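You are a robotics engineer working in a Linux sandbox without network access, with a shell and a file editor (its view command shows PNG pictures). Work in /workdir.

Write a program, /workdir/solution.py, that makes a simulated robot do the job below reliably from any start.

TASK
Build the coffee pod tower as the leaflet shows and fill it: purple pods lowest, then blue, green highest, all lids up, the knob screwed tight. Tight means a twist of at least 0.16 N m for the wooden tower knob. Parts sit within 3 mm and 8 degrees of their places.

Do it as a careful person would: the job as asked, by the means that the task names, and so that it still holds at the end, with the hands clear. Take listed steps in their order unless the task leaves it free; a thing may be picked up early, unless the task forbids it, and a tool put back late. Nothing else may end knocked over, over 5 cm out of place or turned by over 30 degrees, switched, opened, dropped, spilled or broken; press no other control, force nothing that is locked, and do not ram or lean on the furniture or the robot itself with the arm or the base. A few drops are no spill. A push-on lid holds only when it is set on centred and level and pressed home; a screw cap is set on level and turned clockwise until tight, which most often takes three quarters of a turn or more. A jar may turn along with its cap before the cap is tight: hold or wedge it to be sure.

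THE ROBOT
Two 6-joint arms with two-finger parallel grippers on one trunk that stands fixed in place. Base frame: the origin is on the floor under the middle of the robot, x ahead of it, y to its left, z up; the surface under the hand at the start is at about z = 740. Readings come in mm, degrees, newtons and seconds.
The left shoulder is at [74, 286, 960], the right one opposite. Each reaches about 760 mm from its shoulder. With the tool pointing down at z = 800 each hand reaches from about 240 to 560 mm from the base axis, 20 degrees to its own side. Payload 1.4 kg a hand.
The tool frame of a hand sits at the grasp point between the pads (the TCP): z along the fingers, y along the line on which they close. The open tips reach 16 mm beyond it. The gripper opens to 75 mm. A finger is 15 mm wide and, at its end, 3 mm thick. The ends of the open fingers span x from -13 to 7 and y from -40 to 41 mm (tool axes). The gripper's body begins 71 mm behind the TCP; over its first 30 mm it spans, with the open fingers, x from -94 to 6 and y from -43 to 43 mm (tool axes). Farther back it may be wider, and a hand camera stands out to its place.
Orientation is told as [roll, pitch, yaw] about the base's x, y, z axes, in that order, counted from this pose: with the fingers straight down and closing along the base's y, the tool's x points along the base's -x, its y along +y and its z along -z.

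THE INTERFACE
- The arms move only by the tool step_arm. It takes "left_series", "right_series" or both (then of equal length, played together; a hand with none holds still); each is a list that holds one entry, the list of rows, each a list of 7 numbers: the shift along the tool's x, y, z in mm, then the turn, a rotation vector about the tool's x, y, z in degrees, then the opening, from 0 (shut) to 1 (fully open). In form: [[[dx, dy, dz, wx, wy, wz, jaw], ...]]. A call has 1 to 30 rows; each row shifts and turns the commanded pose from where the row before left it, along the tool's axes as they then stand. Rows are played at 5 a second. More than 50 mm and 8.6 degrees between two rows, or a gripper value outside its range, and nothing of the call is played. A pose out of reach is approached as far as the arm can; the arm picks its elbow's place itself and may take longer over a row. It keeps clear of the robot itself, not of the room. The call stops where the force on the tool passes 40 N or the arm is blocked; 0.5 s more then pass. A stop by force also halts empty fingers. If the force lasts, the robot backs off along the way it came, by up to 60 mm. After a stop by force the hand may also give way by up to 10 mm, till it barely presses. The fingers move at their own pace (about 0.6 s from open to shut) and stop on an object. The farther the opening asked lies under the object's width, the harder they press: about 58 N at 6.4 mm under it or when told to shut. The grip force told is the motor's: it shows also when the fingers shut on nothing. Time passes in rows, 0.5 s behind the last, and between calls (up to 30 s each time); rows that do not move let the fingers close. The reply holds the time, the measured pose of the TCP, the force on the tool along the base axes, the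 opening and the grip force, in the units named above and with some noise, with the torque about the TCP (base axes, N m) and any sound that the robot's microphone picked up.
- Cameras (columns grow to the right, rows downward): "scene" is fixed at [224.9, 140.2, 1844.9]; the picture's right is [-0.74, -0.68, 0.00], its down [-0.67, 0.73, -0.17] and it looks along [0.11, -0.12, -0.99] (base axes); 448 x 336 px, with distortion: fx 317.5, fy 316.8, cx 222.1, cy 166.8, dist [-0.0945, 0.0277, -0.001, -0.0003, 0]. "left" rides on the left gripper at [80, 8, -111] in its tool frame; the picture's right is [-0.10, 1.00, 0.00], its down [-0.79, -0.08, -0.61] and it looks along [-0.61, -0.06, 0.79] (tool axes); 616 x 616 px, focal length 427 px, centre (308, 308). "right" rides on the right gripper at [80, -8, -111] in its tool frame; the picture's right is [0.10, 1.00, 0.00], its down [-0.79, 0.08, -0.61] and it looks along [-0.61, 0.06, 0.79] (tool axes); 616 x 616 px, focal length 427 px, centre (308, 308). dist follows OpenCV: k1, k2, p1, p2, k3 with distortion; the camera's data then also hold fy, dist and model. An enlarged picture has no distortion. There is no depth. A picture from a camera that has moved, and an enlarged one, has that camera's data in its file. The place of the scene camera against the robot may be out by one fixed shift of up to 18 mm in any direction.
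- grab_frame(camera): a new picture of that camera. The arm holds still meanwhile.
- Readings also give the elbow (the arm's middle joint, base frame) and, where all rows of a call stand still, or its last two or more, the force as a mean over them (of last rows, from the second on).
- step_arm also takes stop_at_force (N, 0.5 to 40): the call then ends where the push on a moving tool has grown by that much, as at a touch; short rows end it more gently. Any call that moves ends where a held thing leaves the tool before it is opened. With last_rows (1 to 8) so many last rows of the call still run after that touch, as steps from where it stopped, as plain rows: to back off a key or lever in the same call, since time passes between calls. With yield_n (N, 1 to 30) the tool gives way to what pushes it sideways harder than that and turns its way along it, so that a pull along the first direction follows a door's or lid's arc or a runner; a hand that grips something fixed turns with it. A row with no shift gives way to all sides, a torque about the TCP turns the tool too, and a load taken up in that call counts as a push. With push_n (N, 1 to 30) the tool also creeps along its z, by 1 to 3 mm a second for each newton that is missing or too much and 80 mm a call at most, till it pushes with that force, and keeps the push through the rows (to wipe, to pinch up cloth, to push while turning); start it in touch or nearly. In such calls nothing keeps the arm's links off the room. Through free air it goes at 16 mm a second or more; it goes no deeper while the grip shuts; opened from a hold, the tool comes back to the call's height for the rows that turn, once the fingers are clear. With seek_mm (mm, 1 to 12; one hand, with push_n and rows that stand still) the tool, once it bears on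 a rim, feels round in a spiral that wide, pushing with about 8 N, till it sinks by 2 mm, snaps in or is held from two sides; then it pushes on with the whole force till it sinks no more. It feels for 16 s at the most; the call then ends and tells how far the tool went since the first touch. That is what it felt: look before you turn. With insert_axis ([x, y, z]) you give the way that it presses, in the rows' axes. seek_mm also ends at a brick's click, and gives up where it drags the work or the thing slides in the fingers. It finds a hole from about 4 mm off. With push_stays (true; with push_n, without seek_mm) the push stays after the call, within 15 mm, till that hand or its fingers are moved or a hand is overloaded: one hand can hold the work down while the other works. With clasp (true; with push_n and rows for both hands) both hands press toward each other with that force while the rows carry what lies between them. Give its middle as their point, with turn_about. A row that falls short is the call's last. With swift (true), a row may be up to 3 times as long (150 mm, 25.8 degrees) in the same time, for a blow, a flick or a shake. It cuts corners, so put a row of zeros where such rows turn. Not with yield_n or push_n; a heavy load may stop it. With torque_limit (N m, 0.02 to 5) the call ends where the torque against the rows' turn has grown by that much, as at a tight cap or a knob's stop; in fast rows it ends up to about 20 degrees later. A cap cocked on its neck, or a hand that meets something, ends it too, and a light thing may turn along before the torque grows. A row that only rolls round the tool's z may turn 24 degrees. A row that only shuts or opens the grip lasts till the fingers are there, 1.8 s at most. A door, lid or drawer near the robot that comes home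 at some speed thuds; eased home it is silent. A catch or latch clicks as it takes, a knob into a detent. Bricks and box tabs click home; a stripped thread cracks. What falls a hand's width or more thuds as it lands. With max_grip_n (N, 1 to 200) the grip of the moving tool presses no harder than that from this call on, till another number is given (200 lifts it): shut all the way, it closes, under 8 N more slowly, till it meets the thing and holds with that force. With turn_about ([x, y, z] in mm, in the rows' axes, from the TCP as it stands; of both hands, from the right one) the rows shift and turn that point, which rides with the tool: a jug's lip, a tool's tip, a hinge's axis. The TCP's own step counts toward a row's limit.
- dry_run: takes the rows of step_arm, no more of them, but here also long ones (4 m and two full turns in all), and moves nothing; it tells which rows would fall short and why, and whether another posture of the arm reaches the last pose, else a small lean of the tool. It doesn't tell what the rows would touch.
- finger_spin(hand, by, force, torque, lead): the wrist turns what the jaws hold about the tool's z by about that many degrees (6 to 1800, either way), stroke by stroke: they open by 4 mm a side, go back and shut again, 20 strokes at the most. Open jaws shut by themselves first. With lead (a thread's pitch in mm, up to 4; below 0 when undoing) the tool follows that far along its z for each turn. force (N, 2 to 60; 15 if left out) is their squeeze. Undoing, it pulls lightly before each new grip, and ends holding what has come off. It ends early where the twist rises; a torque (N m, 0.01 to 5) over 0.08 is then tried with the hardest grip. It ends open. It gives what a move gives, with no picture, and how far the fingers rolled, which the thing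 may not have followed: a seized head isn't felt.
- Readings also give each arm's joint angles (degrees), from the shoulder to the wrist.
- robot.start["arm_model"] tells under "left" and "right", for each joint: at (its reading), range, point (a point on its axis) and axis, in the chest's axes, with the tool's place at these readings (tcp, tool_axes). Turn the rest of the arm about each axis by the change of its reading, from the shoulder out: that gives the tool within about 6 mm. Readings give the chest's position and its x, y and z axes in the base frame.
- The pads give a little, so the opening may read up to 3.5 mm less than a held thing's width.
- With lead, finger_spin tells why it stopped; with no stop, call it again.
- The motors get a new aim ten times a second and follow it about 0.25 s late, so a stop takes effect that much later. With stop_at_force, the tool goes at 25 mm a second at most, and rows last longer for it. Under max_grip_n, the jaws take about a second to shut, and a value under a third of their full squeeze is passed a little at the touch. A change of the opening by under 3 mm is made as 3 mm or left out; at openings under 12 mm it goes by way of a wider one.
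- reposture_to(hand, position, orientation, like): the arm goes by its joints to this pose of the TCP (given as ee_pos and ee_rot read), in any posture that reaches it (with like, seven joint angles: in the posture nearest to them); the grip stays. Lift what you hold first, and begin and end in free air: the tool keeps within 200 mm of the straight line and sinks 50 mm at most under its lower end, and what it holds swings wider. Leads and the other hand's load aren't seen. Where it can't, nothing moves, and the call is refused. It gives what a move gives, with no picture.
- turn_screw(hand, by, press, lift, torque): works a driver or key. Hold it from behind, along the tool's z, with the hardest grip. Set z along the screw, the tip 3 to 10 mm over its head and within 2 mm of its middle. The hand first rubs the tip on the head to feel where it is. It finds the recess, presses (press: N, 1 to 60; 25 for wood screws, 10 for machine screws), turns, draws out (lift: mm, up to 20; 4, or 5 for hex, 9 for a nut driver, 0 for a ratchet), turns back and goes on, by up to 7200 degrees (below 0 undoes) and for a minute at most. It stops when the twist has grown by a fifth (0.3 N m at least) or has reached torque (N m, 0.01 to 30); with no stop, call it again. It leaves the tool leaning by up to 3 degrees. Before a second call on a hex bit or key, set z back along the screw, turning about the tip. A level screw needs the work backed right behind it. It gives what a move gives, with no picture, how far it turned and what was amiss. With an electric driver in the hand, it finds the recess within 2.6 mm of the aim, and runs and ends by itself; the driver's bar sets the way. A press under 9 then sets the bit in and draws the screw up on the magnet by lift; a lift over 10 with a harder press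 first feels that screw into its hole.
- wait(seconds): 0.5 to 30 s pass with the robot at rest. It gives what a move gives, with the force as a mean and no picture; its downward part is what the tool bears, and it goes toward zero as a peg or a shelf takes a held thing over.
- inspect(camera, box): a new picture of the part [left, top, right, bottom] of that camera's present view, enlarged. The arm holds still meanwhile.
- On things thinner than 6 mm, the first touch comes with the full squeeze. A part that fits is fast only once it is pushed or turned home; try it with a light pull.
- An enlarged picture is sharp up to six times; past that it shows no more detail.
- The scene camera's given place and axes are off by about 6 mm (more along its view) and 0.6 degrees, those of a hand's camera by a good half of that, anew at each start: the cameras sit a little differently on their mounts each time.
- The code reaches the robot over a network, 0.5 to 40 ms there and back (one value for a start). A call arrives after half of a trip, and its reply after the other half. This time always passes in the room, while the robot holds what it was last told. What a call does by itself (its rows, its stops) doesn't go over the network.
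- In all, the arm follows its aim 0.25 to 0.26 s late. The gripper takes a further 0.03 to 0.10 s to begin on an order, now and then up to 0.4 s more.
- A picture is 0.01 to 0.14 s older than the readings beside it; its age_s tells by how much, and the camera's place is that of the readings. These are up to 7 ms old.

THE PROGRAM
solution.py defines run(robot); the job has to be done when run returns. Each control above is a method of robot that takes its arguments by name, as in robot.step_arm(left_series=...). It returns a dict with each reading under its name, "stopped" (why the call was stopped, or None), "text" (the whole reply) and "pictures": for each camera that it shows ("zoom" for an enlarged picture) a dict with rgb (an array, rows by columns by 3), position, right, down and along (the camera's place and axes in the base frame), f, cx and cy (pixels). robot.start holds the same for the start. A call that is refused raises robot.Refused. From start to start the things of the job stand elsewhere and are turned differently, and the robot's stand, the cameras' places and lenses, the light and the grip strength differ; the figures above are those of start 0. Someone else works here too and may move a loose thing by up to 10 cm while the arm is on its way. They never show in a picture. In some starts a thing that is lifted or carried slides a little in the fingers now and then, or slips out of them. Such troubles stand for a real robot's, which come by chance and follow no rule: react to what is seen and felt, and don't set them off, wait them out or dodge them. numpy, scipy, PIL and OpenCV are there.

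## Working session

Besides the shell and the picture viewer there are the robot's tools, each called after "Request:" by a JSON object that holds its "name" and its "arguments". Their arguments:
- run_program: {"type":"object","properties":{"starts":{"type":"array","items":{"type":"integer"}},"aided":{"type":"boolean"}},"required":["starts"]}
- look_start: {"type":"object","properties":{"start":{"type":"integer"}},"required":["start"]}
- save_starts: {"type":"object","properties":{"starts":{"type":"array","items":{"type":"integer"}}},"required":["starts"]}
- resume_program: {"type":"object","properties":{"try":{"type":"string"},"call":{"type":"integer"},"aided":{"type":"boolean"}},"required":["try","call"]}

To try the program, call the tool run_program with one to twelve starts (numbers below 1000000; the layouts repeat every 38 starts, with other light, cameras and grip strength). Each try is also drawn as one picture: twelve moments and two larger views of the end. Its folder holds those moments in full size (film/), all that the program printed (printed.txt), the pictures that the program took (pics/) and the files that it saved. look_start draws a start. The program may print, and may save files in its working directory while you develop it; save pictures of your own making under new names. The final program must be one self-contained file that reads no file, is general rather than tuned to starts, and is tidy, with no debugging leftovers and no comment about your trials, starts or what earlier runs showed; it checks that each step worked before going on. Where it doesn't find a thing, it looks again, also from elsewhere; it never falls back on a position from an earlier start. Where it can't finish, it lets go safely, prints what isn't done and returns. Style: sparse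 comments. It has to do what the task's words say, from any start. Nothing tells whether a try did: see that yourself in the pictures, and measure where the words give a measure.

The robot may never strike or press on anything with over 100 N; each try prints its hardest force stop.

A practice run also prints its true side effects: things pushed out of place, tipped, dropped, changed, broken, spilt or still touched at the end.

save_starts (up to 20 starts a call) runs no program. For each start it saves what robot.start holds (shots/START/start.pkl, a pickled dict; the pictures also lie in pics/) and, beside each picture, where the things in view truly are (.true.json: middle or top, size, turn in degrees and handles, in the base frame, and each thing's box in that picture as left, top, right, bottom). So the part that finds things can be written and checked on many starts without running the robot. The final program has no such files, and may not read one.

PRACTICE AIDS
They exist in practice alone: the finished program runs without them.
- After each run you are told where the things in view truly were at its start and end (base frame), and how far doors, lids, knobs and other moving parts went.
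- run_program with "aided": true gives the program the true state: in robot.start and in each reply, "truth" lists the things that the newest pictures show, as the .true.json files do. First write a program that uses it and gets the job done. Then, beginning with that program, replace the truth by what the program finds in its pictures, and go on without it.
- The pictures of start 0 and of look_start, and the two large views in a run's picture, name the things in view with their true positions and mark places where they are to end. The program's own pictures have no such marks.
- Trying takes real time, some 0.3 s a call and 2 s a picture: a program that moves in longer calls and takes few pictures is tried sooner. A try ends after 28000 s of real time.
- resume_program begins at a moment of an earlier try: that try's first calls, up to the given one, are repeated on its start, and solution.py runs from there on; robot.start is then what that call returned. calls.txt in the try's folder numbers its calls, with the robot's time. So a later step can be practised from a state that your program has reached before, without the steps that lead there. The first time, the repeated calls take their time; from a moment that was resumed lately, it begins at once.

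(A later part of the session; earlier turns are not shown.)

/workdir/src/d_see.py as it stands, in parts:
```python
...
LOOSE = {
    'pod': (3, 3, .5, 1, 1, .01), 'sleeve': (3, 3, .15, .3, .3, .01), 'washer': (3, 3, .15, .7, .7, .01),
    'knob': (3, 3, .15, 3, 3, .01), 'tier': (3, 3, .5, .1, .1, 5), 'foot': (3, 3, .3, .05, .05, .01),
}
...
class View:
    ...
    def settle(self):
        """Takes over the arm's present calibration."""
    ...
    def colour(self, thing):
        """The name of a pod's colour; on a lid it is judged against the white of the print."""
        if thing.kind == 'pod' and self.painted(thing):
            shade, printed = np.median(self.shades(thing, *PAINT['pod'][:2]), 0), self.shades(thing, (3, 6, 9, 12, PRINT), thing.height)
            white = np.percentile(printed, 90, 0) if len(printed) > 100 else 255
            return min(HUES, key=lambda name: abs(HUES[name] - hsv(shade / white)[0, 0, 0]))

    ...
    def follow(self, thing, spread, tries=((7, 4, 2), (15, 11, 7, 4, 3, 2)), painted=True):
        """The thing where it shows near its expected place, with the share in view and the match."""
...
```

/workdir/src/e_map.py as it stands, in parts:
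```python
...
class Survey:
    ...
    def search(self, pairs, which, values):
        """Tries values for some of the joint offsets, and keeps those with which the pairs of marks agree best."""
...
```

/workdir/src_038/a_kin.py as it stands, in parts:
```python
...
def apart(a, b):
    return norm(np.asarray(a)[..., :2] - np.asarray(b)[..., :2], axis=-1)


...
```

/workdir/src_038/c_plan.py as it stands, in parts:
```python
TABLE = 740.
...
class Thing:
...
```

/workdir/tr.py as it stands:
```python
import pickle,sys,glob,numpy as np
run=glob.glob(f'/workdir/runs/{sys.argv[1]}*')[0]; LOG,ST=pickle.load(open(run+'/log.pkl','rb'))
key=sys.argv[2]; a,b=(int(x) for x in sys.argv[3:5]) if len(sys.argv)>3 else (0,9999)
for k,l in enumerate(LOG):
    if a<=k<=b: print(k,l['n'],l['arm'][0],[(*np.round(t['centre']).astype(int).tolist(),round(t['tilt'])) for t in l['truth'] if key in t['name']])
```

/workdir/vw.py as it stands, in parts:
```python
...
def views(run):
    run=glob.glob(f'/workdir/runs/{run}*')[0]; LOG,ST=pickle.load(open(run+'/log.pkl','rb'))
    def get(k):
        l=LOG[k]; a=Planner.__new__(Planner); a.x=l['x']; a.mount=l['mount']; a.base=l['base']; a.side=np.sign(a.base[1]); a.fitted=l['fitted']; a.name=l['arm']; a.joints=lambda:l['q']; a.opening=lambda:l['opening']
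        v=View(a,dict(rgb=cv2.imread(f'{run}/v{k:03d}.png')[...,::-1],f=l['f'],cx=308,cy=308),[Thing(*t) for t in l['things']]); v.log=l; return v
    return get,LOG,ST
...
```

```bash
cd /workdir && cat st.sh; grep -n "Trying\|calls" runs/038_start43/printed.txt; ./st.sh 038_start43 21 | cut -c1-210 | awk '/> lower/{f=1} f' | head -120
```

```text
#!/bin/bash
# st.sh RUN from to : spy lines between two states
f=$(ls -d runs/$1*|head -1)/spy.txt
awk -v a=$2 -v b=${3:-$2} '/^## STATE/{k=$3} k!="" && k>=a && k<=b' $f | sed -e 's/step_arm//' -e 's/  */ /g' | cut -c1-${W:-190}
1:[state 4 tower 1 call 258 view 51] Trying again: the tier is not where it was
2:[state 21 tower 7 call 829 view 97] Trying again: the tier sticks on the post
3:[state 25 tower 7 call 982 view 109] Trying again: the tier sticks on the post
4:[state 29 tower 7 call 1124 view 121] Trying again: the tier sticks on the post
5:[state 62 tower 20 call 2072 view 192] Trying again: the knob did not go in
6:calls 2422 views 219 time 2598.9 cpu 257 tower 21
## > lower (left, <tier [405.5 54.2 818. ] lean 0.0 yaw 49.7>, [352.1 49.9 838.7], R)
## > enter (left, [352.1 49.9 982.7], R, 9)
746 l rows 1 [ 1.2 -0.1 -1.7 -0.3 -0. -0.1] jaw 0.00 t 918.5 F [-0.7, 2.0, -1.8] T -0.04 open 44.2 53.8 p [ 351.6 48.6 1004.3] 
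## > sink ([352.1 49.9 986.7], R)
747 l rows 1 [ 4.5 0.4 5.3 -0. -0. -0.1] jaw 0.00 t 919.2 F [0.7, -1.2, 0.0] T -0.03 open 44.2 54.2 p [351.5 49.3 998.3] 
748 l rows 1 [ 2.9 0.1 3.6 0. -0.1 -0.1] jaw 0.00 t 919.9 F [0.4, -0.8, -0.7] T 0.01 open 44.2 53.6 p [351.7 50.6 993.4] 
749 l rows 1 [ 1.7 -0.5 2. 0.1 -0.1 -0.1] jaw 0.00 t 920.6 F [0.3, -0.4, 0.5] T -0.01 open 44.2 53.8 p [351.9 49.3 992. ] 
750 l rows 1 [ 1.6 0.2 1.9 -0. -0. -0. ] jaw 0.00 t 921.3 F [0.7, -2.1, 0.1] T 0.03 open 44.2 53.8 p [352.2 50.4 989. ] 
751 l rows 1 [ 1.7 -0.3 1.7 -0. -0. -0. ] jaw 0.00 t 922.0 F [0.4, -0.6, -0.1] T 0.01 open 44.2 53.9 p [351.3 50. 986.5] 
## < sink -0.19
752 l rows 1 [-0.3 -0.1 0.2 0.1 -0.1 -0.1] jaw 0.00 t 922.8 F [0.6, -0.9, 0.4] T -0.03 open 44.2 53.8 p [351.6 49.7 985.5] 
## > sink ([352.1 49.9 973.2], R, 4, 4)
753 l rows 1 [ 2.5 -0.1 3. 0. 0.1 0.1] jaw 0.00 t 923.5 F [1.3, -2.3, -0.1] T -0.05 open 44.2 53.8 p [351.2 49.5 983. ] 
754 l rows 1 [ 2.3 0.1 3.2 -0.1 0.2 0.1] jaw 0.00 t 924.2 F [-0.2, 0.3, -0.2] T 0.0 open 44.2 53.4 p [352. 50. 980.8] 
755 l rows 1 [ 2. -0.2 2.2 -0.1 0. 0.1] jaw 0.00 t 925.0 F [-0.8, 1.1, -2.5] T -0.06 open 44.2 53.6 p [351.3 49.1 979. ] 
756 l rows 1 [ 1.6 -0. 1.9 -0. 0. 0. ] jaw 0.00 t 925.7 F [-1.1, 1.2, -1.0] T 0.03 open 44.2 54.4 p [352.4 50.4 976. ] 
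757 l rows 1 [ 1.8 -0.3 1.7 -0. 0.1 0.1] jaw 0.00 t 926.4 F [-0.7, -0.9, 0.5] T 0.02 open 44.2 54.0 p [351.6 50.4 973.5] 
## < sink 0.31
## < enter [352.1 49.9 982.7]
## > square (left, [352.1 49.9 838.7], R, 962.67)
## > sink ([352.1 49.9 966.7], R)
758 l rows 1 [ 1.6 -0.4 2.1 -0. 0. 0.1] jaw 0.00 t 927.2 F [0.0, -0.5, -1.5] T -0.03 open 44.2 53.5 p [352.3 49.9 971.3] 
759 l rows 1 [ 1.8 -0.1 1.8 -0.1 0.1 0.1] jaw 0.00 t 927.9 F [-0.1, 0.1, 0.4] T -0.02 open 44.2 54.1 p [352. 49.7 968.1] 
760 l rows 1 [ 1.6 -0. 1.9 -0.1 0. 0.1] jaw 0.00 t 928.6 F [-1.4, 1.8, -1.3] T 0.03 open 44.2 53.4 p [352.9 49.9 964.2] 
## < sink -2.51
761 l rows 1 [ 0.3 0. -0.3 0. -0.1 -0.1] jaw 0.00 t 929.3 F [1.3, -1.7, 0.0] T -0.01 open 44.2 54.1 p [351.9 48.8 964.5] 
762 l rows 1 [-0.1 0.6 0.1 -0.1 -0. -0.1] jaw 0.00 t 930.0 F [0.7, 0.2, 0.1] T 0.0 open 44.2 53.4 p [352.6 49.6 964.4] 
763 l rows 1 [ 0.2 0.2 -0.2 -0. -0. -0.1] jaw 0.00 t 930.7 F [0.3, -0.9, -0.8] T -0.02 open 44.2 53.8 p [352. 50.4 961.5] 
764 l rows 1 [-0. -0.3 -0. 0.1 -0. -0.1] jaw 0.00 t 931.4 F [0.0, -0.7, 0.0] T -0.03 open 44.2 53.8 p [351.9 50.4 961.4] 
765 l rows 1 [-0.1 -0.3 0. 0. -0. -0.1] jaw 0.00 t 932.2 F [1.2, -0.5, -0.5] T 0.01 open 44.2 54.1 p [351.9 50.4 961.4] 
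766 l rows 1 [-0.1 -0.3 0. 0. -0. -0.1] jaw 0.00 t 932.9 F [0.8, 0.4, -0.5] T 0.03 open 44.2 53.7 p [352. 50.5 961.4] 
## > sink ([352.1 49.9 948.7], R, 3, 4)
767 l rows 1 [ 2. -0.4 2.2 0. -0. -0.1] jaw 0.00 t 933.6 F [0.2, 0.9, -0.2] T -0.04 open 44.2 53.7 p [351.7 49.5 960.6] 
768 l rows 1 [ 1.9 0.1 2.3 -0. -0. -0.1] jaw 0.00 t 934.3 F [0.7, -1.6, 0.0] T -0.01 open 44.2 53.6 p [352.9 49.6 958.4] 
769 l rows 1 [2.3 0. 1.9 0. 0.2 0.1] jaw 0.00 t 935.0 F [0.9, 0.0, 0.7] T -0.03 open 44.2 53.7 p [352.5 49.3 956.9] 
770 l rows 1 [ 2.1 -0.1 2.2 0. 0. 0. ] jaw 0.00 t 935.8 F [0.2, -0.2, 0.9] T -0.02 open 44.2 53.8 p [352.8 49.3 954. ] 
771 l rows 1 [ 1.7 -0. 1.8 0. 0. 0. ] jaw 0.00 t 936.5 F [-0.2, -0.6, -1.1] T -0.03 open 44.2 54.8 p [352.7 49.3 951.1] 
772 l rows 1 [ 1.9 0.2 1.7 -0. 0.2 0.2] jaw 0.00 t 937.2 F [0.5, -0.2, -0.2] T 0.02 open 44.2 53.9 p [353.2 50.1 950.4] 
773 l rows 1 [ 1.8 -0.1 1.8 0. 0. 0. ] jaw 0.00 t 937.9 F [0.4, -0.8, -0.7] T 0.03 open 44.2 54.3 p [353.1 49.6 947.7] 
774 l rows 1 [-1.6 0.1 -1.8 -0. 0. 0. ] jaw 0.00 t 938.6 F [0.3, 1.5, -1.3] T -0.01 open 44.2 53.9 p [353. 49.5 947.9] 
## < sink -0.93
## > thread (left, 817.50, 12)
## > slide (838.17, 12)
775 l rows 2 [ 8.3 -0.4 8.7 0. 0.1 0.1] jaw 0.00 t 939.5 F [-1.0, -0.5, 1.2] T 0.02 open 44.2 54.3 p [353. 49.8 942. ] 
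776 l rows 1 [ 1.9 -0.1 1.7 -0. 0.1 0.1] jaw 0.00 t 940.2 F [-2.6, 1.0, 2.7] T 0.05 open 44.2 54.3 p [353.4 50. 941. ] 
777 l rows 1 [ 2. -0.2 1.6 -0. 0.2 0.2] jaw 0.00 t 941.0 F [-0.6, 0.0, 5.2] T 0.13 open 44.2 53.9 p [353.4 50.5 940.5] 
778 l rows 1 [ 1.2 -0.1 1. 0. 0. -0. ] jaw 0.00 t 941.7 F [-3.5, -0.1, 4.9] T 0.17 open 44.2 54.2 p [353.7 50.2 940.5] 
779 l rows 1 [ 1.9 -0.1 0.3 0. 0. -0. ] jaw 0.00 t 942.4 F [-2.2, 0.1, 4.9] T 0.14 open 44.2 53.9 p [353.3 49.9 940.2] 
780 l rows 1 [ 1.6 -0. 0.6 0. 0. -0. ] jaw 0.00 t 943.1 F [-2.7, 0.6, 6.0] T 0.2 open 44.2 54.1 p [353.2 49.7 939.9] 
781 l rows 1 [-6.4 0.5 -7.2 -0. 0. 0. ] jaw 0.00 t 943.8 F [-0.5, 1.3, 0.2] T 0.09 open 44.2 53.9 p [352.6 49.5 940.5] 
## < slide 101.71
782 l rows 1 [0. 0. 0. 0. 0. 0.] jaw 0.00 t 944.5 F [-1.4, 1.2, -0.5] T 0.12 open 44.2 54.4 p [352.7 49.5 940.3] 
783 grab_frame l rows 0 jaw 0.00 {'camera': 'left'}
## view 92 [-40.8 382.9 932.8 45.6 -40.3]
## > gauge (view)
## follow <tier [405.6 53.4 920.6] lean 1.0 yaw -40.3> moved [-0.2 -0. -0. ] seen 0.71 share 0.74
## < gauge <tier [-26.8 -0.6 49.9] lean 139.6 yaw -127.2>
784 l rows 3 [-13.3 0.4 -10.3 -0.1 -0.1 -0. ] jaw 0.00 t 945.7 F [-0.6, 0.7, -1.6] T 0.0 open 44.2 53.7 p [353.2 49.9 949.8] 
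## > slide (838.08, 12)
785 l rows 2 [ 8. -0.7 8.9 0.1 -0. -0. ] jaw 0.00 t 946.7 F [0.5, -1.4, 0.0] T 0.0 open 44.2 53.8 p [352.7 49.3 942.1] 
786 l rows 1 [ 1.6 -0.1 1.9 0.1 0. -0. ] jaw 0.00 t 947.4 F [0.9, -0.9, 0.6] T 0.01 open 44.2 53.8 p [353. 49.7 940.3] 
787 l rows 1 [ 1.7 -0.2 1.8 0. 0. -0. ] jaw 0.00 t 948.1 F [0.2, 0.1, 0.8] T -0.02 open 44.2 53.8 p [352.6 49.3 937.6] 
788 l rows 2 [ 7.9 -0.5 9.1 0.1 0. -0. ] jaw 0.00 t 949.0 F [-1.9, 0.8, 1.4] T -0.03 open 44.2 53.1 p [352.7 49.3 925.9] 
789 l rows 2 [ 8. -0.5 9.1 0.1 0. -0. ] jaw 0.00 t 949.9 F [-2.6, -0.5, 3.5] T 0.18 open 44.2 54.3 p [353.9 50.6 917.9] 
790 l rows 2 [ 8.2 -0.9 8.8 0.1 0. 0. ] jaw 0.00 t 950.8 F [-7.0, 0.9, 8.8] T 0.28 open 44.2 54.2 p [354. 49.9 916.3] 
791 l rows 1 [-6.7 0.5 -7.5 -0. 0. 0. ] jaw 0.00 t 951.5 F [-2.0, 0.1, 1.6] T 0.15 open 44.2 54.1 p [353.5 50.2 916.9] 
## < slide 78.19
792 l rows 1 [0. 0. 0. 0. 0. 0.] jaw 0.00 t 952.3 F [-1.8, 0.5, 2.7] T 0.14 open 44.2 54.3 p [353.5 50.2 916.7] 
793 grab_frame l rows 0 jaw 0.00 {'camera': 'left'}
## view 93 [-40.5 385.6 906.3 45.4 -40.4]
## > gauge (view)
## follow <tier [406.4 54.6 896.8] lean 0.8 yaw -39.8> moved [0.1 0. 0.1] seen 0.71 share 0.81
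## < gauge <tier [-26.9 -0.6 49.9] lean 139.7 yaw -127.3>
794 l rows 3 [-13.3 1.2 -13.9 -1.8 0. 1. ] jaw 0.00 t 953.5 F [0.5, 1.0, -5.8] T 0.04 open 44.2 54.1 p [352.7 48.5 919.2] 
795 l rows 1 [-0.5 0.6 0.4 -0.3 -0.4 0.4] jaw 0.00 t 954.2 F [1.4, -0.4, -4.7] T 0.12 open 44.2 53.9 p [353. 48.7 919.6] 
796 l rows 1 [-0.4 0.5 0.2 -0.2 -0.5 0.3] jaw 0.00 t 954.9 F [0.8, -0.3, -2.9] T 0.06 open 44.2 54.4 p [352.5 48.3 919.6] 
797 l rows 1 [-0.5 0.7 0.4 -0.2 -0.5 0.3] jaw 0.00 t 955.6 F [2.3, -2.0, -2.1] T 0.12 open 44.2 53.9 p [352.5 48.3 919.6] 
## > slide (837.95, 12)
798 l rows 2 [ 7.9 -0.8 8.9 -0.1 -0.2 0.1] jaw 0.00 t 956.5 F [-3.0, -0.4, 3.2] T 0.25 open 44.2 53.8 p [353.2 48.8 918.1] 
799 l rows 1 [ 1.6 -0. 2. 0. 0. 0.1] jaw 0.00 t 957.2 F [-4.0, -0.3, 6.8] T 0.27 open 44.2 53.8 p [353.6 49.3 917.4] 
800 l rows 1 [-6.7 1. -7. -0. 0. 0. ] jaw 0.00 t 958.0 F [0.7, 1.0, -3.3] T 0.16 open 44.2 53.8 p [353.3 49.2 918.3] 
## < slide 79.44
801 l rows 1 [0. 0. 0. 0. 0. 0.] jaw 0.00 t 958.7 F [0.4, -1.5, -2.4] T 0.15 open 44.2 53.8 p [353.4 49.3 918.1] 
802 grab_frame l rows 0 jaw 0.00 {'camera': 'left'}
## view 94 [-40.4 386.1 920.6 45.7 -40.5]
## > gauge (view)
## follow <tier [406. 54.5 897.8] lean 1.8 yaw -39.6> moved [-0. 0. -0.1] seen 0.71 share 0.78
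## < gauge <tier [-26.8 -0.6 50. ] lean 139.5 yaw -127.2>
803 l rows 2 [-5.4 1.1 -4.8 1.4 1.9 -1.2] jaw 0.00 t 959.7 F [1.0, -3.0, -4.8] T 0.16 open 44.2 53.9 p [354.3 50.1 920.5] 
804 l rows 1 [ 0. -0.1 -0. 0.3 0.3 -0.2] jaw 0.00 t 960.4 F [-0.1, -1.3, -5.1] T 0.14 open 44.2 54.0 p [354.2 50. 920.4] 
## > slide (839.94, 12)
805 l rows 2 [ 7.9 -0.7 9. 0.2 0.1 -0. ] jaw 0.00 t 961.3 F [-2.2, -0.7, 0.2] T 0.19 open 44.2 53.9 p [354.4 50.7 919.6] 
806 l rows 1 [-6. 0.5 -6.8 -0. 0. 0. ] jaw 0.00 t 962.0 F [-0.1, 0.6, -5.3] T 0.1 open 44.2 54.0 p [354.1 50.7 920.1] 
## < slide 79.69
807 l rows 1 [0. 0. 0. 0. 0. 0.] jaw 0.00 t 962.7 F [-0.6, 0.7, -4.6] T 0.14 open 44.2 53.7 p [354.3 50.7 920.1] 
808 grab_frame l rows 0 jaw 0.00 {'camera': 'left'}
## view 95 [-40.3 386.1 925.3 45.8 -38.5]
## > gauge (view)
## follow <tier [406.3 55.1 898.3] lean 1.5 yaw -40.0> moved [-0.1 0. 0.2] seen 0.70 share 0.81
## < gauge <tier [-26.9 -0.6 49.7] lean 139.7 yaw -127.4>
809 l rows 2 [-1. 1.8 -1.6 1.7 -1.7 -1.2] jaw 0.00 t 963.7 F [3.3, -5.6, -2.7] T 0.07 open 44.2 53.5 p [353.2 51.7 920.1] 
810 l rows 1 [-0.3 -0. 0.2 0.2 -0.4 -0.8] jaw 0.00 t 964.4 F [1.1, -2.8, -2.7] T 0.02 open 44.2 53.6 p [352.7 51.7 919.6] 
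811 l rows 1 [-0.5 -0.1 0.4 -0. -0.2 -0.7] jaw 0.00 t 965.1 F [0.6, -0.6, -6.2] T 0.06 open 44.2 54.1 p [352.8 51.8 919.7] 
812 l rows 1 [-0.4 -0.1 0.3 -0.1 -0.2 -0.4] jaw 0.00 t 965.9 F [2.7, -2.7, -2.8] T 0.02 open 44.2 53.9 p [352.7 51.5 919.6] 
## > slide (838.24, 12)
813 l rows 1 [ 0.4 -0.9 1.6 0. -0. -0. ] jaw 0.00 t 966.6 F [-0.1, -0.4, -3.7] T 0.03 open 44.2 53.9 p [352.2 50.9 919.5] 
814 l rows 2 [ 7.7 0. 9.1 -0.1 -0.1 -0.1] jaw 0.00 t 967.5 F [-4.0, -2.3, 3.0] T 0.12 open 44.2 53.8 p [353. 51.4 918.2] 
815 l rows 1 [-6.7 -0.1 -6.9 -0. 0. 0. ] jaw 0.00 t 968.2 F [-1.2, -0.9, -3.4] T 0.05 open 44.2 54.1 p [352.7 51.6 919. ] 
## < slide 79.94
816 l rows 1 [0. 0. 0. 0. 0. 0.] jaw 0.00 t 968.9 F [-0.4, -0.1, -3.3] T 0.07 open 44.2 54.2 p [352.7 51.6 918.9] 
817 grab_frame l rows 0 jaw 0.00 {'camera': 'left'}
## view 96 [-40.2 386. 923.2 45.3 -40.1]
## > gauge (view)
## follow <tier [405.4 55. 898.4] lean 2.0 yaw -40.1> moved [ 0.1 0. -0. ] seen 0.70 share 0.82
## < gauge <tier [-26.9 -0.6 49.8] lean 139.8 yaw -127.4>
818 l rows 2 [ 0.4 0.2 -3.7 -1.3 -2.1 1.2] jaw 0.00 t 969.9 F [2.4, -1.4, -2.4] T -0.12 open 44.2 54.5 p [351.2 49.9 919.5] 
819 l rows 1 [-0.4 0.5 0.2 -0.5 -0.5 0.4] jaw 0.00 t 970.6 F [1.9, -0.9, -3.0] T -0.08 open 44.2 54.1 p [351.1 50. 919.2] 
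820 l rows 1 [-0.4 0.5 0.3 -0.3 -0.3 0.1] jaw 0.00 t 971.4 F [1.8, -0.9, -3.6] T -0.06 open 44.2 53.6 p [351.2 50. 919.2] 
821 l rows 1 [-0.4 0.5 0.3 -0.1 -0. 0.2] jaw 0.00 t 972.1 F [0.0, -0.9, -2.1] T -0.06 open 44.2 53.8 p [352.1 50.7 919.3] 
## > slide (836.28, 12)
```

```bash
cd /workdir && for s in 25 29 33; do ./st.sh 038_start43 $s | awk '/> thread/{f=1} f' | grep -v "grab\|gauge\|view" | sed -e 's/jaw.* F / F /' -e 's/open.* p / p /' | cut -c1-130 | head -48; echo ------; done
```

```text
## > thread (left, 817.50, 12)
## > slide (838.38, 12)
930 l rows 2 [ 7.9 -0.6 9. 0.1 0.2 -0. ]  F [-0.9, 0.3, 3.2] T -0.03  p [402.2 107.7 949.3] 
931 l rows 1 [ 2.1 -0.1 1.5 0.1 0.3 -0. ]  F [-0.8, 1.2, 5.3] T -0.05  p [402.3 107.7 948.3] 
932 l rows 1 [ 1.3 -0.3 0.9 0. 0. -0. ]  F [-0.9, 0.5, 6.0] T -0.05  p [402.4 108.1 948. ] 
933 l rows 1 [-5.9 0.4 -7.5 0. 0. -0. ]  F [-3.6, -1.0, -2.2] T 0.02  p [402.1 108.3 948.8] 
## < slide 109.63
934 l rows 1 [0. 0. 0. 0. 0. 0.]  F [-0.8, -0.2, -0.4] T 0.06  p [402.1 108.3 948.6] 
## follow <tier [405.2 55. 928.9] lean 1.3 yaw -131.4> moved [ 0.1 -0.2 -0.1] seen 0.70 share 0.70
936 l rows 3 [-13. 1.1 -12.4 -0.1 -0. -0.1]  F [-1.8, -1.4, -2.1] T 0.02  p [402.3 107.7 958.6] 
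## > slide (838.44, 12)
937 l rows 2 [ 7.5 -0.6 9.4 -0. -0. -0.1]  F [0.8, -1.4, 0.5] T 0.0  p [402.5 107.7 952.5] 
938 l rows 1 [ 1.6 -0.2 1.9 0. -0. -0.1]  F [-2.2, -0.3, -0.8] T 0.02  p [402.3 107.9 950.3] 
939 l rows 1 [ 1.6 -0.1 2. 0. -0. -0. ]  F [-0.3, -0.6, -0.6] T 0.03  p [402.8 107.5 946.3] 
940 l rows 2 [ 7.6 -0.7 9.4 -0.1 -0.1 0. ]  F [0.1, -0.6, 0.9] T 0.0  p [402.5 107.7 937.3] 
941 l rows 1 [ 1.6 -0.2 1.9 -0.1 -0. 0. ]  F [0.6, 0.0, 0.7] T 0.0  p [402.3 107.6 933.7] 
942 l rows 2 [ 7.6 -0.6 9.4 -0. -0. 0. ]  F [-0.5, -0.4, 2.2] T -0.07  p [402.6 107.8 923.8] 
943 l rows 2 [ 7.5 -0.7 9.4 -0.1 0. 0. ]  F [1.2, 1.5, 8.4] T 0.11  p [401.6 106.6 921.8] 
944 l rows 1 [1.4 0.4 0.9 0. 0. 0. ]  F [-2.2, 2.5, 7.7] T 0.02  p [401.6 107.2 921.3] 
945 l rows 1 [-5.9 0.4 -7.5 0. 0. -0. ]  F [-1.8, 0.3, 3.1] T 0.11  p [401.5 107.6 921.8] 
## < slide 82.88
946 l rows 1 [0. 0. 0. 0. 0. 0.]  F [-1.2, -0.2, 3.6] T 0.12  p [401.6 107.6 921.7] 
## follow <tier [404.7 54.5 901.9] lean 1.2 yaw -131.2> moved [-0.1 0.1 0.1] seen 0.70 share 0.68
948 l rows 3 [-15.5 -0.1 -16.7 -0.2 2.1 -0.1]  F [-0.7, -2.7, -6.0] T 0.29  p [400.6 108. 926.9] 
949 l rows 1 [-0.7 0.4 0.6 0.2 -0.3 0.3]  F [-2.2, -0.5, -5.4] T 0.26  p [401. 107.8 926.8] 
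950 l rows 1 [-0.6 0.3 0.5 -0.1 -0.4 0.3]  F [2.6, -1.7, -4.1] T 0.3  p [401.2 107.7 927.2] 
951 l rows 1 [-0.6 0.2 0.4 -0.1 -0.4 0.3]  F [4.6, -1.4, -1.3] T 0.23  p [401.2 107.6 927.2] 
## > slide (840.27, 12)
952 l rows 1 [ 0.6 1. 1.4 -0. 0. 0. ]  F [-1.2, -1.1, -2.5] T 0.19  p [401.5 107.9 926.8] 
953 l rows 2 [ 6.9 -0.4 9.9 -0.1 -0.2 0.2]  F [-1.8, 1.3, -0.3] T 0.03  p [401.1 107.2 921.5] 
954 l rows 1 [ 1.3 0.3 2.2 -0. -0.1 0.1]  F [-0.8, 0.7, 0.5] T -0.04  p [401.5 107.2 921.1] 
955 l rows 1 [ 1.3 0.2 2.2 -0. -0.1 -0. ]  F [-2.7, 1.5, 1.7] T -0.05  p [401.8 107.6 920.7] 
956 l rows 1 [ 1.2 0.1 2.3 -0. -0.1 -0. ]  F [-1.4, 1.9, 2.5] T -0.1  p [401.5 106.9 920. ] 
957 l rows 1 [-6.2 0.7 -7.9 0. 0. -0. ]  F [-3.8, 0.8, -4.9] T 0.03  p [401.4 107.9 921.1] 
## < slide 79.73
958 l rows 1 [0. 0. 0. 0. 0. 0.]  F [-2.1, 0.0, -1.8] T -0.02  p [401.3 107.6 920.8] 
## follow <tier [404.4 56. 899. ] lean 1.1 yaw -131.3> moved [-0. 0.2 1.2] seen 0.68 share 0.65
960 l rows 2 [-2. -0.3 -5.9 1.8 -0.7 -1.3]  F [-1.3, -2.3, -3.6] T 0.15  p [402.2 108.6 921.2] 
961 l rows 1 [-0.2 -0.1 0.2 0.2 -0.5 -0.5]  F [-3.3, -0.6, -4.6] T 0.14  p [402.5 108.7 921. ] 
962 l rows 1 [-0.3 -0.2 0.2 -0.1 -0.4 -0.3]  F [-1.2, -0.4, -4.2] T 0.17  p [402.4 108.7 921.1] 
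963 l rows 1 [-0.3 -0.2 0.2 -0.1 -0.4 -0.1]  F [0.2, -1.5, -2.5] T 0.12  p [402.2 109.1 920.8] 
## > slide (838.49, 12)
964 l rows 2 [ 7.4 -0.4 9.3 -0.1 -0.1 0. ]  F [-0.7, 0.3, 2.6] T 0.09  p [402. 109. 919.3] 
965 l rows 1 [ 1.3 -0. 2.1 -0.1 0.3 0.2]  F [-0.2, 0.1, 1.6] T 0.06  p [401.6 108.8 919.1] 
966 l rows 1 [-6.6 0.3 -7.8 0. 0. -0. ]  F [-1.1, 0.3, -3.2] T 0.04  p [401.4 108.8 919.9] 
## < slide 80.63
967 l rows 1 [0. 0. 0. 0. 0. 0.]  F [-1.2, 0.3, -3.1] T -0.03  p [401.6 109.1 919.8] 
## follow <tier [404. 56.7 899.1] lean 1.9 yaw -131.1> moved [ 0.1 -0.1 -0.8] seen 0.70 share 0.71
------
## > thread (left, 817.50, 12)
## > slide (838.24, 12)
1073 l rows 2 [ 8.5 -0.5 8.5 -0.1 0.3 0.2]  F [-3.2, 2.4, 2.0] T 0.07  p [351.3 54.1 949.1] 
1074 l rows 1 [ 1.7 0.6 0.5 -0. 0. 0. ]  F [-1.8, 0.4, 3.0] T 0.12  p [351.1 53.9 948.9] 
1075 l rows 1 [ 2.4 0.4 1.3 -0.1 0.4 0.2]  F [-1.7, 1.1, 2.7] T 0.1  p [351.3 54.1 948.5] 
1076 l rows 1 [-6.8 0.6 -7.8 -0. 0. 0. ]  F [1.1, 1.7, -2.5] T 0.01  p [350.9 54.3 949.2] 
## < slide 110.23
1077 l rows 1 [0. 0. 0. 0. 0. 0.]  F [-0.6, 0.5, -1.7] T 0.02  p [350.9 54.2 949.1] 
## follow <tier [403.4 54.9 929.6] lean 1.6 yaw -43.3> moved [ 0.1 -0. -0. ] seen 0.74 share 0.84
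1079 l rows 3 [-14.1 -0.6 -11. -0.1 -0. -0.1]  F [0.9, 1.1, -3.5] T -0.07  p [351.4 53.8 957.3] 
## > slide (838.24, 12)
1080 l rows 2 [ 7.9 -0.7 9. 0.1 -0.2 -0. ]  F [0.9, -0.7, -0.1] T -0.03  p [351.6 53.5 951.4] 
1081 l rows 1 [ 1.7 -0. 1.8 0. -0.1 0. ]  F [1.0, -0.3, 1.3] T -0.03  p [351.7 53.9 947.3] 
1082 l rows 2 [ 8. -0.7 9. -0. -0.1 -0. ]  F [0.5, -0.1, 0.0] T 0.0  p [351.4 53.7 938.3] 
1083 l rows 1 [ 1.7 -0.1 1.9 -0.1 -0. 0. ]  F [0.5, -0.7, -0.5] T -0.01  p [351.5 54.1 935.1] 
1084 l rows 2 [ 8. -0.8 9. -0.1 -0. 0. ]  F [0.9, -0.2, 0.4] T -0.03  p [351.1 53.9 922.8] 
1085 l rows 2 [ 8. -0.7 9.1 -0. -0. 0. ]  F [0.4, -0.3, 0.2] T 0.0  p [351.4 54. 910. ] 
1086 l rows 2 [ 8. -0.8 9. -0. -0.1 -0. ]  F [0.3, -0.4, -0.2] T -0.01  p [351.5 53.9 898.1] 
1087 l rows 2 [ 8.1 -0.7 9. 0.1 0. -0.1]  F [-5.8, 0.5, 7.5] T 0.23  p [352.2 54.2 897. ] 
1088 l rows 1 [ 1.9 -0. 0.3 0. 0. -0. ]  F [-1.3, -2.7, 5.3] T 0.11  p [352. 54.4 896.5] 
1089 l rows 1 [-6.4 0.6 -7.2 -0. 0. 0. ]  F [-1.4, 0.4, 2.4] T 0.09  p [352.1 54.3 897. ] 
## < slide 58.31
1090 l rows 1 [0. 0. 0. 0. 0. 0.]  F [-1.4, 0.9, 1.1] T 0.11  p [352. 54.2 896.7] 
## follow <tier [404.3 55.8 877. ] lean 1.1 yaw -42.8> moved [-0.1 -0. 0. ] seen 0.73 share 0.80
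1092 l rows 3 [-12.5 0.8 -11. -1.9 0. 0.9]  F [0.6, 3.0, -7.4] T 0.09  p [350.4 52.3 900.3] 
1093 l rows 1 [-0.8 0.7 0.7 -0. -0.6 0.5]  F [2.7, -1.5, -4.9] T 0.08  p [350.4 52.4 900.5] 
1094 l rows 1 [-0.8 0.7 0.7 -0. -0.6 0.4]  F [0.8, -1.1, -3.3] T 0.18  p [350.5 52.7 900.3] 
1095 l rows 1 [-0.7 0.5 0.6 -0.1 -0.3 0.2]  F [0.0, -1.0, -3.6] T 0.18  p [350.8 53.1 900.2] 
## > slide (838.16, 12)
1096 l rows 2 [ 7.9 -1. 8.9 -0. -0.2 0.1]  F [-3.3, -1.1, 3.1] T 0.29  p [351.8 54.1 898.2] 
1097 l rows 1 [ 1.6 -0.4 1.9 0.1 0.1 -0.1]  F [-4.5, 0.2, 4.0] T 0.33  p [352. 54.3 897.8] 
1098 l rows 1 [-6.5 1. -6.9 -0. 0. 0. ]  F [-1.0, -0.1, -3.0] T 0.28  p [351.9 54.5 898.3] 
## < slide 59.59
1099 l rows 1 [0. 0. 0. 0. 0. 0.]  F [-2.3, 0.6, -1.0] T 0.27  p [351.8 54.4 898.2] 
## follow <tier [403.7 56.8 877.8] lean 2.3 yaw -42.7> moved [-0.2 0. -0.2] seen 0.74 share 0.80
1101 l rows 2 [-5.2 2.5 -4.8 1.5 1.6 -1.1]  F [0.5, -0.6, -5.4] T 0.14  p [352.1 55.4 900.1] 
1102 l rows 1 [-0.2 -0.1 0.2 0.2 0.2 -0.4]  F [-0.9, -0.7, -3.5] T 0.2  p [352.3 55.4 900.6] 
## > slide (839.94, 12)
1103 l rows 2 [ 7.9 -0.7 9. 0. -0. -0.1]  F [-2.1, -0.6, 1.9] T 0.11  p [352.6 55.2 899.5] 
1104 l rows 1 [ 1.7 -0.1 1.9 0. -0. -0.2]  F [-1.4, -0.1, 0.9] T 0.06  p [352.5 56. 896.9] 
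1105 l rows 1 [ 1.6 -0.4 1.9 -0. 0.1 -0.1]  F [-0.6, -0.2, 1.2] T 0.03  p [352.4 55.7 896.5] 
1106 l rows 1 [-6.6 0.6 -7.5 -0. 0. 0. ]  F [0.0, 0.0, -4.8] T -0.01  p [352.2 56. 897.7] 
## < slide 56.60
1107 l rows 1 [0. 0. 0. 0. 0. 0.]  F [0.2, -0.3, -3.2] T 0.02  p [352.3 55.9 897.5] 
## follow <tier [403.5 56.8 876. ] lean 0.9 yaw -43.5> moved [0.1 0. 0.8] seen 0.73 share 0.80
1109 l rows 2 [-1.9 1.7 -3.1 1.9 -1.1 -0.7]  F [1.9, -3.7, -3.5] T 0.06  p [351.5 56.7 897.7] 
1110 l rows 1 [-0.2 0. 0.1 0.2 -0.3 -0.7]  F [1.1, -3.6, -3.3] T 0.02  p [350.7 57.1 897.7] 
1111 l rows 1 [-0.5 -0.2 0.4 -0.1 -0.1 -0.4]  F [1.4, -3.7, -2.4] T 0.05  p [350.7 57.1 897.6] 
------
## > thread (left, 817.50, 12)
## > slide (838.11, 12)
1202 l rows 2 [ 8.1 -0.3 8.9 -0.1 0. 0.2]  F [-0.6, 1.6, 4.4] T -0.04  p [402.9 109.2 942.1] 
1203 l rows 1 [ 1.4 -0.3 0.8 0. 0. -0. ]  F [0.1, 1.7, 4.8] T -0.02  p [402.7 109.1 942. ] 
1204 l rows 1 [ 1.5 -0. 0.7 0. 0. 0. ]  F [-0.1, 0.7, 4.0] T -0.06  p [402.6 109.1 941.6] 
1205 l rows 1 [ 2.1 0. 1.5 -0. 0.3 0.1]  F [-2.2, 1.7, 3.3] T -0.02  p [402. 108.3 941.3] 
1206 l rows 1 [ 2.3 0.2 1.4 -0. 0.4 0. ]  F [-1.5, 1.0, 3.9] T 0.01  p [402.4 109. 940.7] 
1207 l rows 1 [2.1 0.1 1.5 0. 0.4 0. ]  F [-1.3, 1.9, 7.2] T 0.01  p [402.2 108.7 940.4] 
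1208 l rows 1 [-6.6 0.3 -8. 0. 0. -0. ]  F [-2.1, -0.8, -1.7] T 0.07  p [402.1 108.7 941.7] 
## < slide 102.30
1209 l rows 1 [0. 0. 0. 0. 0. 0.]  F [-2.5, 0.8, 0.5] T 0.06  p [402.1 108.6 941.3] 
## follow <tier [401.3 55.2 921.6] lean 1.1 yaw -135.4> moved [-0. -0.4 -0.1] seen 0.72 share 0.67
1211 l rows 3 [-13.8 -0.2 -12.2 -0.1 -0. 0. ]  F [-2.1, 0.2, -2.7] T 0.0  p [402.6 109.1 951.1] 
1212 l rows 1 [-0.4 -0.3 0.3 -0. -0.3 -0.1]  F [-2.6, -0.6, -0.8] T -0.03  p [402.7 109.1 950.9] 
1213 l rows 1 [-0.4 -0.4 0.3 -0. -0.3 -0.1]  F [1.3, -0.7, -0.3] T 0.01  p [402.3 108.3 951.1] 
## > slide (838.20, 12)
1214 l rows 2 [ 7.7 -0.6 9.1 -0. -0.1 -0.1]  F [2.3, -1.4, -0.8] T -0.01  p [402.6 109.2 942.6] 
1215 l rows 2 [ 7.6 -0.6 9.4 0.1 -0.1 0. ]  F [3.0, -1.2, 0.4] T -0.01  p [401.7 108.2 930.3] 
1216 l rows 2 [ 7.9 -0.3 9.2 0.1 -0.1 0. ]  F [0.2, 0.1, 0.5] T -0.01  p [402.4 109.1 918.7] 
1217 l rows 2 [ 7.7 -0.5 9.4 0.1 -0.1 0. ]  F [0.0, 0.7, 0.6] T -0.01  p [402.8 109.2 906.9] 
1218 l rows 2 [ 7.6 -0.7 9.4 -0. -0.1 0.1]  F [0.1, 0.3, -0.3] T 0.0  p [402.6 109.1 893.6] 
1219 l rows 2 [ 7.7 -0.6 9.3 0. -0.1 0.1]  F [0.3, 0.4, -0.4] T 0.04  p [402.5 109.4 881.8] 
1220 l rows 2 [ 7.6 -0.6 9.4 -0. -0.1 0.1]  F [-1.1, 0.0, -0.1] T 0.05  p [402.5 109.1 869.3] 
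1221 l rows 2 [ 7.7 -0.6 9.3 -0.1 -0.1 0. ]  F [0.1, 0.0, -0.1] T -0.01  p [402.4 109. 858.5] 
1222 l rows 2 [ 5.2 -0.5 6.3 -0.1 -0.1 0. ]  F [0.4, 1.2, 0.7] T 0.03  p [402.2 108.4 849.7] 
1223 l rows 1 [ 3. -0.3 3.5 -0.1 -0.1 0. ]  F [2.4, -0.3, -0.5] T 0.01  p [402.6 109. 842.7] 
1224 l rows 1 [ 1.5 -0.3 2. 0. -0. -0. ]  F [-0.1, -0.3, 0.5] T -0.03  p [402.1 108.6 841.5] 
1225 l rows 1 [ 1.6 -0.1 2. 0. -0. -0.1]  F [0.8, 0.5, 0.9] T 0.0  p [402.1 109. 839.1] 
1226 l rows 1 [ 1.5 -0.1 2. -0. -0. -0. ]  F [1.0, 1.9, 2.9] T -0.04  p [402.3 109. 837.9] 
## < slide -0.26
1227 l rows 2 [0. 0. 0. 0. 0. 0.]  F [0.6, -0.8, 0.7] T 0.0  p [404.3 107.3 838.2] 
1228 l rows 7 [-112.6 7.6 -129. 0.1 0. -0. ]  F [0.4, -0.7, -0.9] T -0.02  p [ 404.6 106. 1005. ] 
1229 l rows 1 [ 1. -1.6 -0.7 0.3 0.3 -0.2]  F [-3.9, 1.5, -2.1] T -0.05  p [ 402.4 106.4 1005.1] 
------
```

```bash
cd /workdir && python - <<'E'
from vw import *
get,LOG,ST=views('037_start28')
print([ (t[1].round()) for t in ST[0]['loose'] if t[3]=='green'], [k for k,l in enumerate(LOG) if l['n']<=ST[0]['n']][-1])
E
python tr.py 037_start28 green 0 42 | cut -c1-150 | tail -45
```

```text
[array([ 334., -145.,  744.]), array([ 354., -310.,  743.]), array([408.,  40., 743.]), array([251., -70., 743.])] 35
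0 6 l [(240, -77, 766, 0), (335, -322, 762, 0)]
1 9 l [(240, -77, 766, 0), (335, -322, 762, 0)]
2 12 l [(240, -77, 766, 0), (335, -322, 762, 0)]
3 15 l [(240, -77, 766, 0), (335, -322, 762, 0)]
4 18 l [(240, -77, 766, 0), (335, -322, 762, 0)]
5 21 l [(240, -77, 766, 0), (335, -322, 762, 0)]
6 24 l [(240, -77, 766, 0), (335, -322, 762, 0)]
7 27 l [(240, -77, 766, 0), (335, -322, 762, 0)]
8 30 l [(240, -77, 766, 0), (335, -322, 762, 0)]
9 33 l [(240, -77, 766, 0), (335, -322, 762, 0)]
10 37 r [(240, -77, 766, 0), (335, -322, 762, 0)]
11 40 r [(240, -77, 766, 0), (335, -322, 762, 0)]
12 43 r [(240, -77, 766, 0), (335, -322, 762, 0)]
13 46 r [(240, -77, 766, 0), (335, -322, 762, 0)]
14 49 r [(240, -77, 766, 0), (335, -322, 762, 0)]
15 52 r [(240, -77, 766, 0), (335, -322, 762, 0)]
16 55 r [(240, -77, 766, 0), (335, -322, 762, 0)]
17 58 r [(240, -77, 766, 0), (335, -322, 762, 0)]
18 61 r [(240, -77, 766, 0), (335, -322, 762, 0)]
19 64 r [(240, -77, 766, 0), (335, -322, 762, 0)]
20 67 r [(240, -77, 766, 0), (335, -322, 762, 0)]
21 70 r [(240, -77, 766, 0), (335, -322, 762, 0)]
22 73 r [(240, -77, 766, 0), (335, -322, 762, 0)]
23 76 r [(240, -77, 766, 0), (335, -322, 762, 0)]
24 79 r [(240, -77, 766, 0), (335, -322, 762, 0)]
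25 82 r [(240, -77, 766, 0), (335, -322, 762, 0)]
26 85 r [(240, -77, 766, 0), (335, -322, 762, 0)]
27 88 r [(240, -77, 766, 0), (335, -322, 762, 0)]
28 94 l [(240, -77, 766, 0), (335, -322, 762, 0)]
29 98 l [(240, -77, 766, 0), (335, -322, 762, 0)]
30 101 l [(240, -77, 766, 0), (335, -322, 762, 0)]
31 104 l [(240, -77, 766, 0), (335, -322, 762, 0)]
32 107 l [(240, -77, 766, 0), (335, -322, 762, 0)]
33 110 l [(240, -77, 766, 0), (335, -322, 762, 0)]
34 113 l [(240, -77, 766, 0), (335, -322, 762, 0)]
35 116 l [(240, -77, 766, 0), (335, -322, 762, 0)]
36 120 l [(240, -77, 766, 0), (335, -322, 762, 0)]
37 124 l [(240, -77, 766, 0), (335, -322, 762, 0)]
38 151 l [(240, -77, 766, 0), (335, -322, 762, 0)]
39 154 l [(240, -77, 766, 0), (335, -322, 762, 0)]
40 158 l [(240, -77, 766, 0), (335, -322, 762, 0)]
41 173 l [(240, -77, 766, 0), (335, -322, 762, 0)]
42 186 l [(240, -77, 766, 0), (335, -322, 762, 0)]
```

```bash
cd /workdir && cat > t17.py <<'E'
import glob,re,sys
for f in sorted(sum((glob.glob(f'runs/{p}*/spy.txt') for p in sys.argv[1:]),[])):
    out=[];kind=None;cur=None
    for l in open(f):
        if l.startswith('## > lower'): kind=re.search(r'<(\w+)',l)[1]; arm=l.split('(')[1][0]
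        if l.startswith('## > thread') and kind=='tier': cur=[]; out.append((arm,cur))
        elif l.startswith('## > thread'): cur=None
        if l.startswith('## < slide') and cur is not None: cur.append(round(float(l.split()[-1])))
    print(f.split('/')[1],' '.join(a+str(c).replace(' ','') for a,c in out))
E
python t17.py 033 034 036 037 038
cat > t18.py <<'E'
from vw import *
get,LOG,ST=views('037_start28')
n0=[k for k,l in enumerate(LOG) if l['n']<=ST[0]['n']]
t=Thing('pod',[251,-70,743],colour='green')
for k in n0[::-1]:
    v=get(k); v.arm.x=[LOG[j] for j in n0 if LOG[j]['arm']==v.arm.name][-1]['x']; v.arm.fitted=True; v.settle(); v.things=[]
    if apart(v.p,t.p)<1.6*(v.p[2]-TABLE):
        f,seen,s=v.follow(t,LOOSE['pod']); print(k,v.arm.name,round(seen,2),round(s,2),v.colour(f),f.p)
E
python t18.py
```

```text
033_start10 l[1] l[1] l[1]
033_start12 l[-1] l[0] l[1]
033_start14 l[0] l[0] l[1]
033_start15 l[0] l[1] l[0]
033_start16 l[0] l[1] l[1]
033_start17 l[0] l[0]
033_start18 l[-1] l[0] r[1]
033_start19 l[0] l[0] l[1]
034_start17 l[0] l[1] l[0]
034_start18 l[1] l[0] r[0]
034_start20 l[1] l[0] l[1]
034_start21 l[1] l[0] l[1]
034_start22 l[0] l[1] l[0]
034_start23 l[1] l[0] l[0]
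034_start24 l[1] l[1] l[0]
034_start6 l[0] l[0] l[1]
036_start25 l[1] l[1] r[1]
036_start26 l[1] l[0] l[0]
036_start27 l[0] l[0] l[1]
036_start28 l[0] l[1] l[1]
036_start29 l[1] l[1] l[0]
036_start30 l[1] l[1] l[1]
036_start31 l[0] l[-1] l[0]
036_start32 l[0] l[0] l[0]
037_start28 l[0] l[0] l[1]
037_start33 l[0] l[1] l[1]
037_start34 l[1] l[1] l[0]
037_start35 l[1] l[1] l[1]
037_start36 l[0] l[0] l[1]
037_start37 l[1] l[1] l[0]
038_start37 l[1] l[1] l[1]
038_start38 l[-1] l[0] l[0]
038_start39 l[0] l[0] l[0]
038_start40 l[0] l[0] l[1]
038_start41 l[0] l[0] l[1]
038_start42 l[27,28,27,26,4]
038_start43 l[0] l[102,78,79,80,80,80] l[110,83,80,81,81,79] l[110,58,60,57,58,61] l[102,0] l[0]
038_start45 l[1] l[1] l[0]
34 left 0.59 0.26 green [251.98 -67.98 743.1 ]
32 left 1.0 0.65 green [248.82 -71.75 743.44]
28 left 0.1 0.0 None [248.94 -71.73 743.05]
27 right 1.0 0.85 green [255.08 -67.55 743.15]
26 right 0.81 0.84 green [251.49 -67.05 743.53]
25 right 0.66 0.77 green [250.27 -68.94 743.53]
24 right 1.0 0.86 green [253.41 -67.67 742.23]
22 right 0.76 0.22 green [251.4  -69.38 743.21]
21 right 0.0 0.0 None [251. -70. 743.]
20 right 0.82 0.95 green [252.72 -65.07 743.42]
19 right 0.0 0.0 None [251. -70. 743.]
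18 right 0.0 0.0 None [251. -70. 743.]
17 right 0.0 0.0 None [251. -70. 743.]
16 right 0.0 0.0 None [251. -70. 743.]
15 right 0.0 0.0 None [251. -70. 743.]
14 right 1.0 0.95 green [249.45 -69.83 743.48]
13 right 0.0 0.0 None [251. -70. 743.]
12 right 0.0 0.0 None [251. -70. 743.]
11 right 1.0 1.0 green [249.77 -69.7  743.4 ]
10 right 1.0 0.98 green [249.46 -69.62 743.44]
9 left 0.0 0.0 None [251. -70. 743.]
8 left 0.0 0.0 None [251. -70. 743.]
7 left 0.0 0.0 None [251. -70. 743.]
6 left 0.0 0.0 None [251. -70. 743.]
5 left 0.0 0.0 None [251. -70. 743.]
4 left 0.0 0.0 None [251. -70. 743.]
3 left 0.0 0.0 None [251. -70. 743.]
2 left 0.32 1.0 green [249.62 -70.56 743.02]
1 left 1.0 0.93 green [249.09 -71.2  743.13]
0 left 0.55 0.9 green [250.71 -70.65 743.  ]
```

```bash
cd /workdir && cat tr.py; python - <<'E'
from vw import *
get,LOG,ST=views('038_start43')
last=None
for k,l in enumerate(LOG):
    s=[(t['name'][:10],[round(x,1) for x in (t.get('middle') or t.get('top') or t.get('center') or [])],t.get('turn')) for t in l['truth'] if ('foot' in t['name'] or 'tier' in t['name'])]
    if k==0: print(l['truth'][0])
E
```

```text
import pickle,sys,glob,numpy as np
run=glob.glob(f'/workdir/runs/{sys.argv[1]}*')[0]; LOG,ST=pickle.load(open(run+'/log.pkl','rb'))
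key=sys.argv[2]; a,b=(int(x) for x in sys.argv[3:5]) if len(sys.argv)>3 else (0,9999)
for k,l in enumerate(LOG):
    if a<=k<=b: print(k,l['n'],l['arm'][0],[(*np.round(t['centre']).astype(int).tolist(),round(t['tilt'])) for t in l['truth'] if key in t['name']])
{'name': 'pod tower foot', 'centre': [537.0, 55.0, 851.0], 'size': [148.0, 148.0, 222.0], 'yaw': -85.0, 'tilt': 0, 'foot_top_z': [740.0, 962.0]}
```

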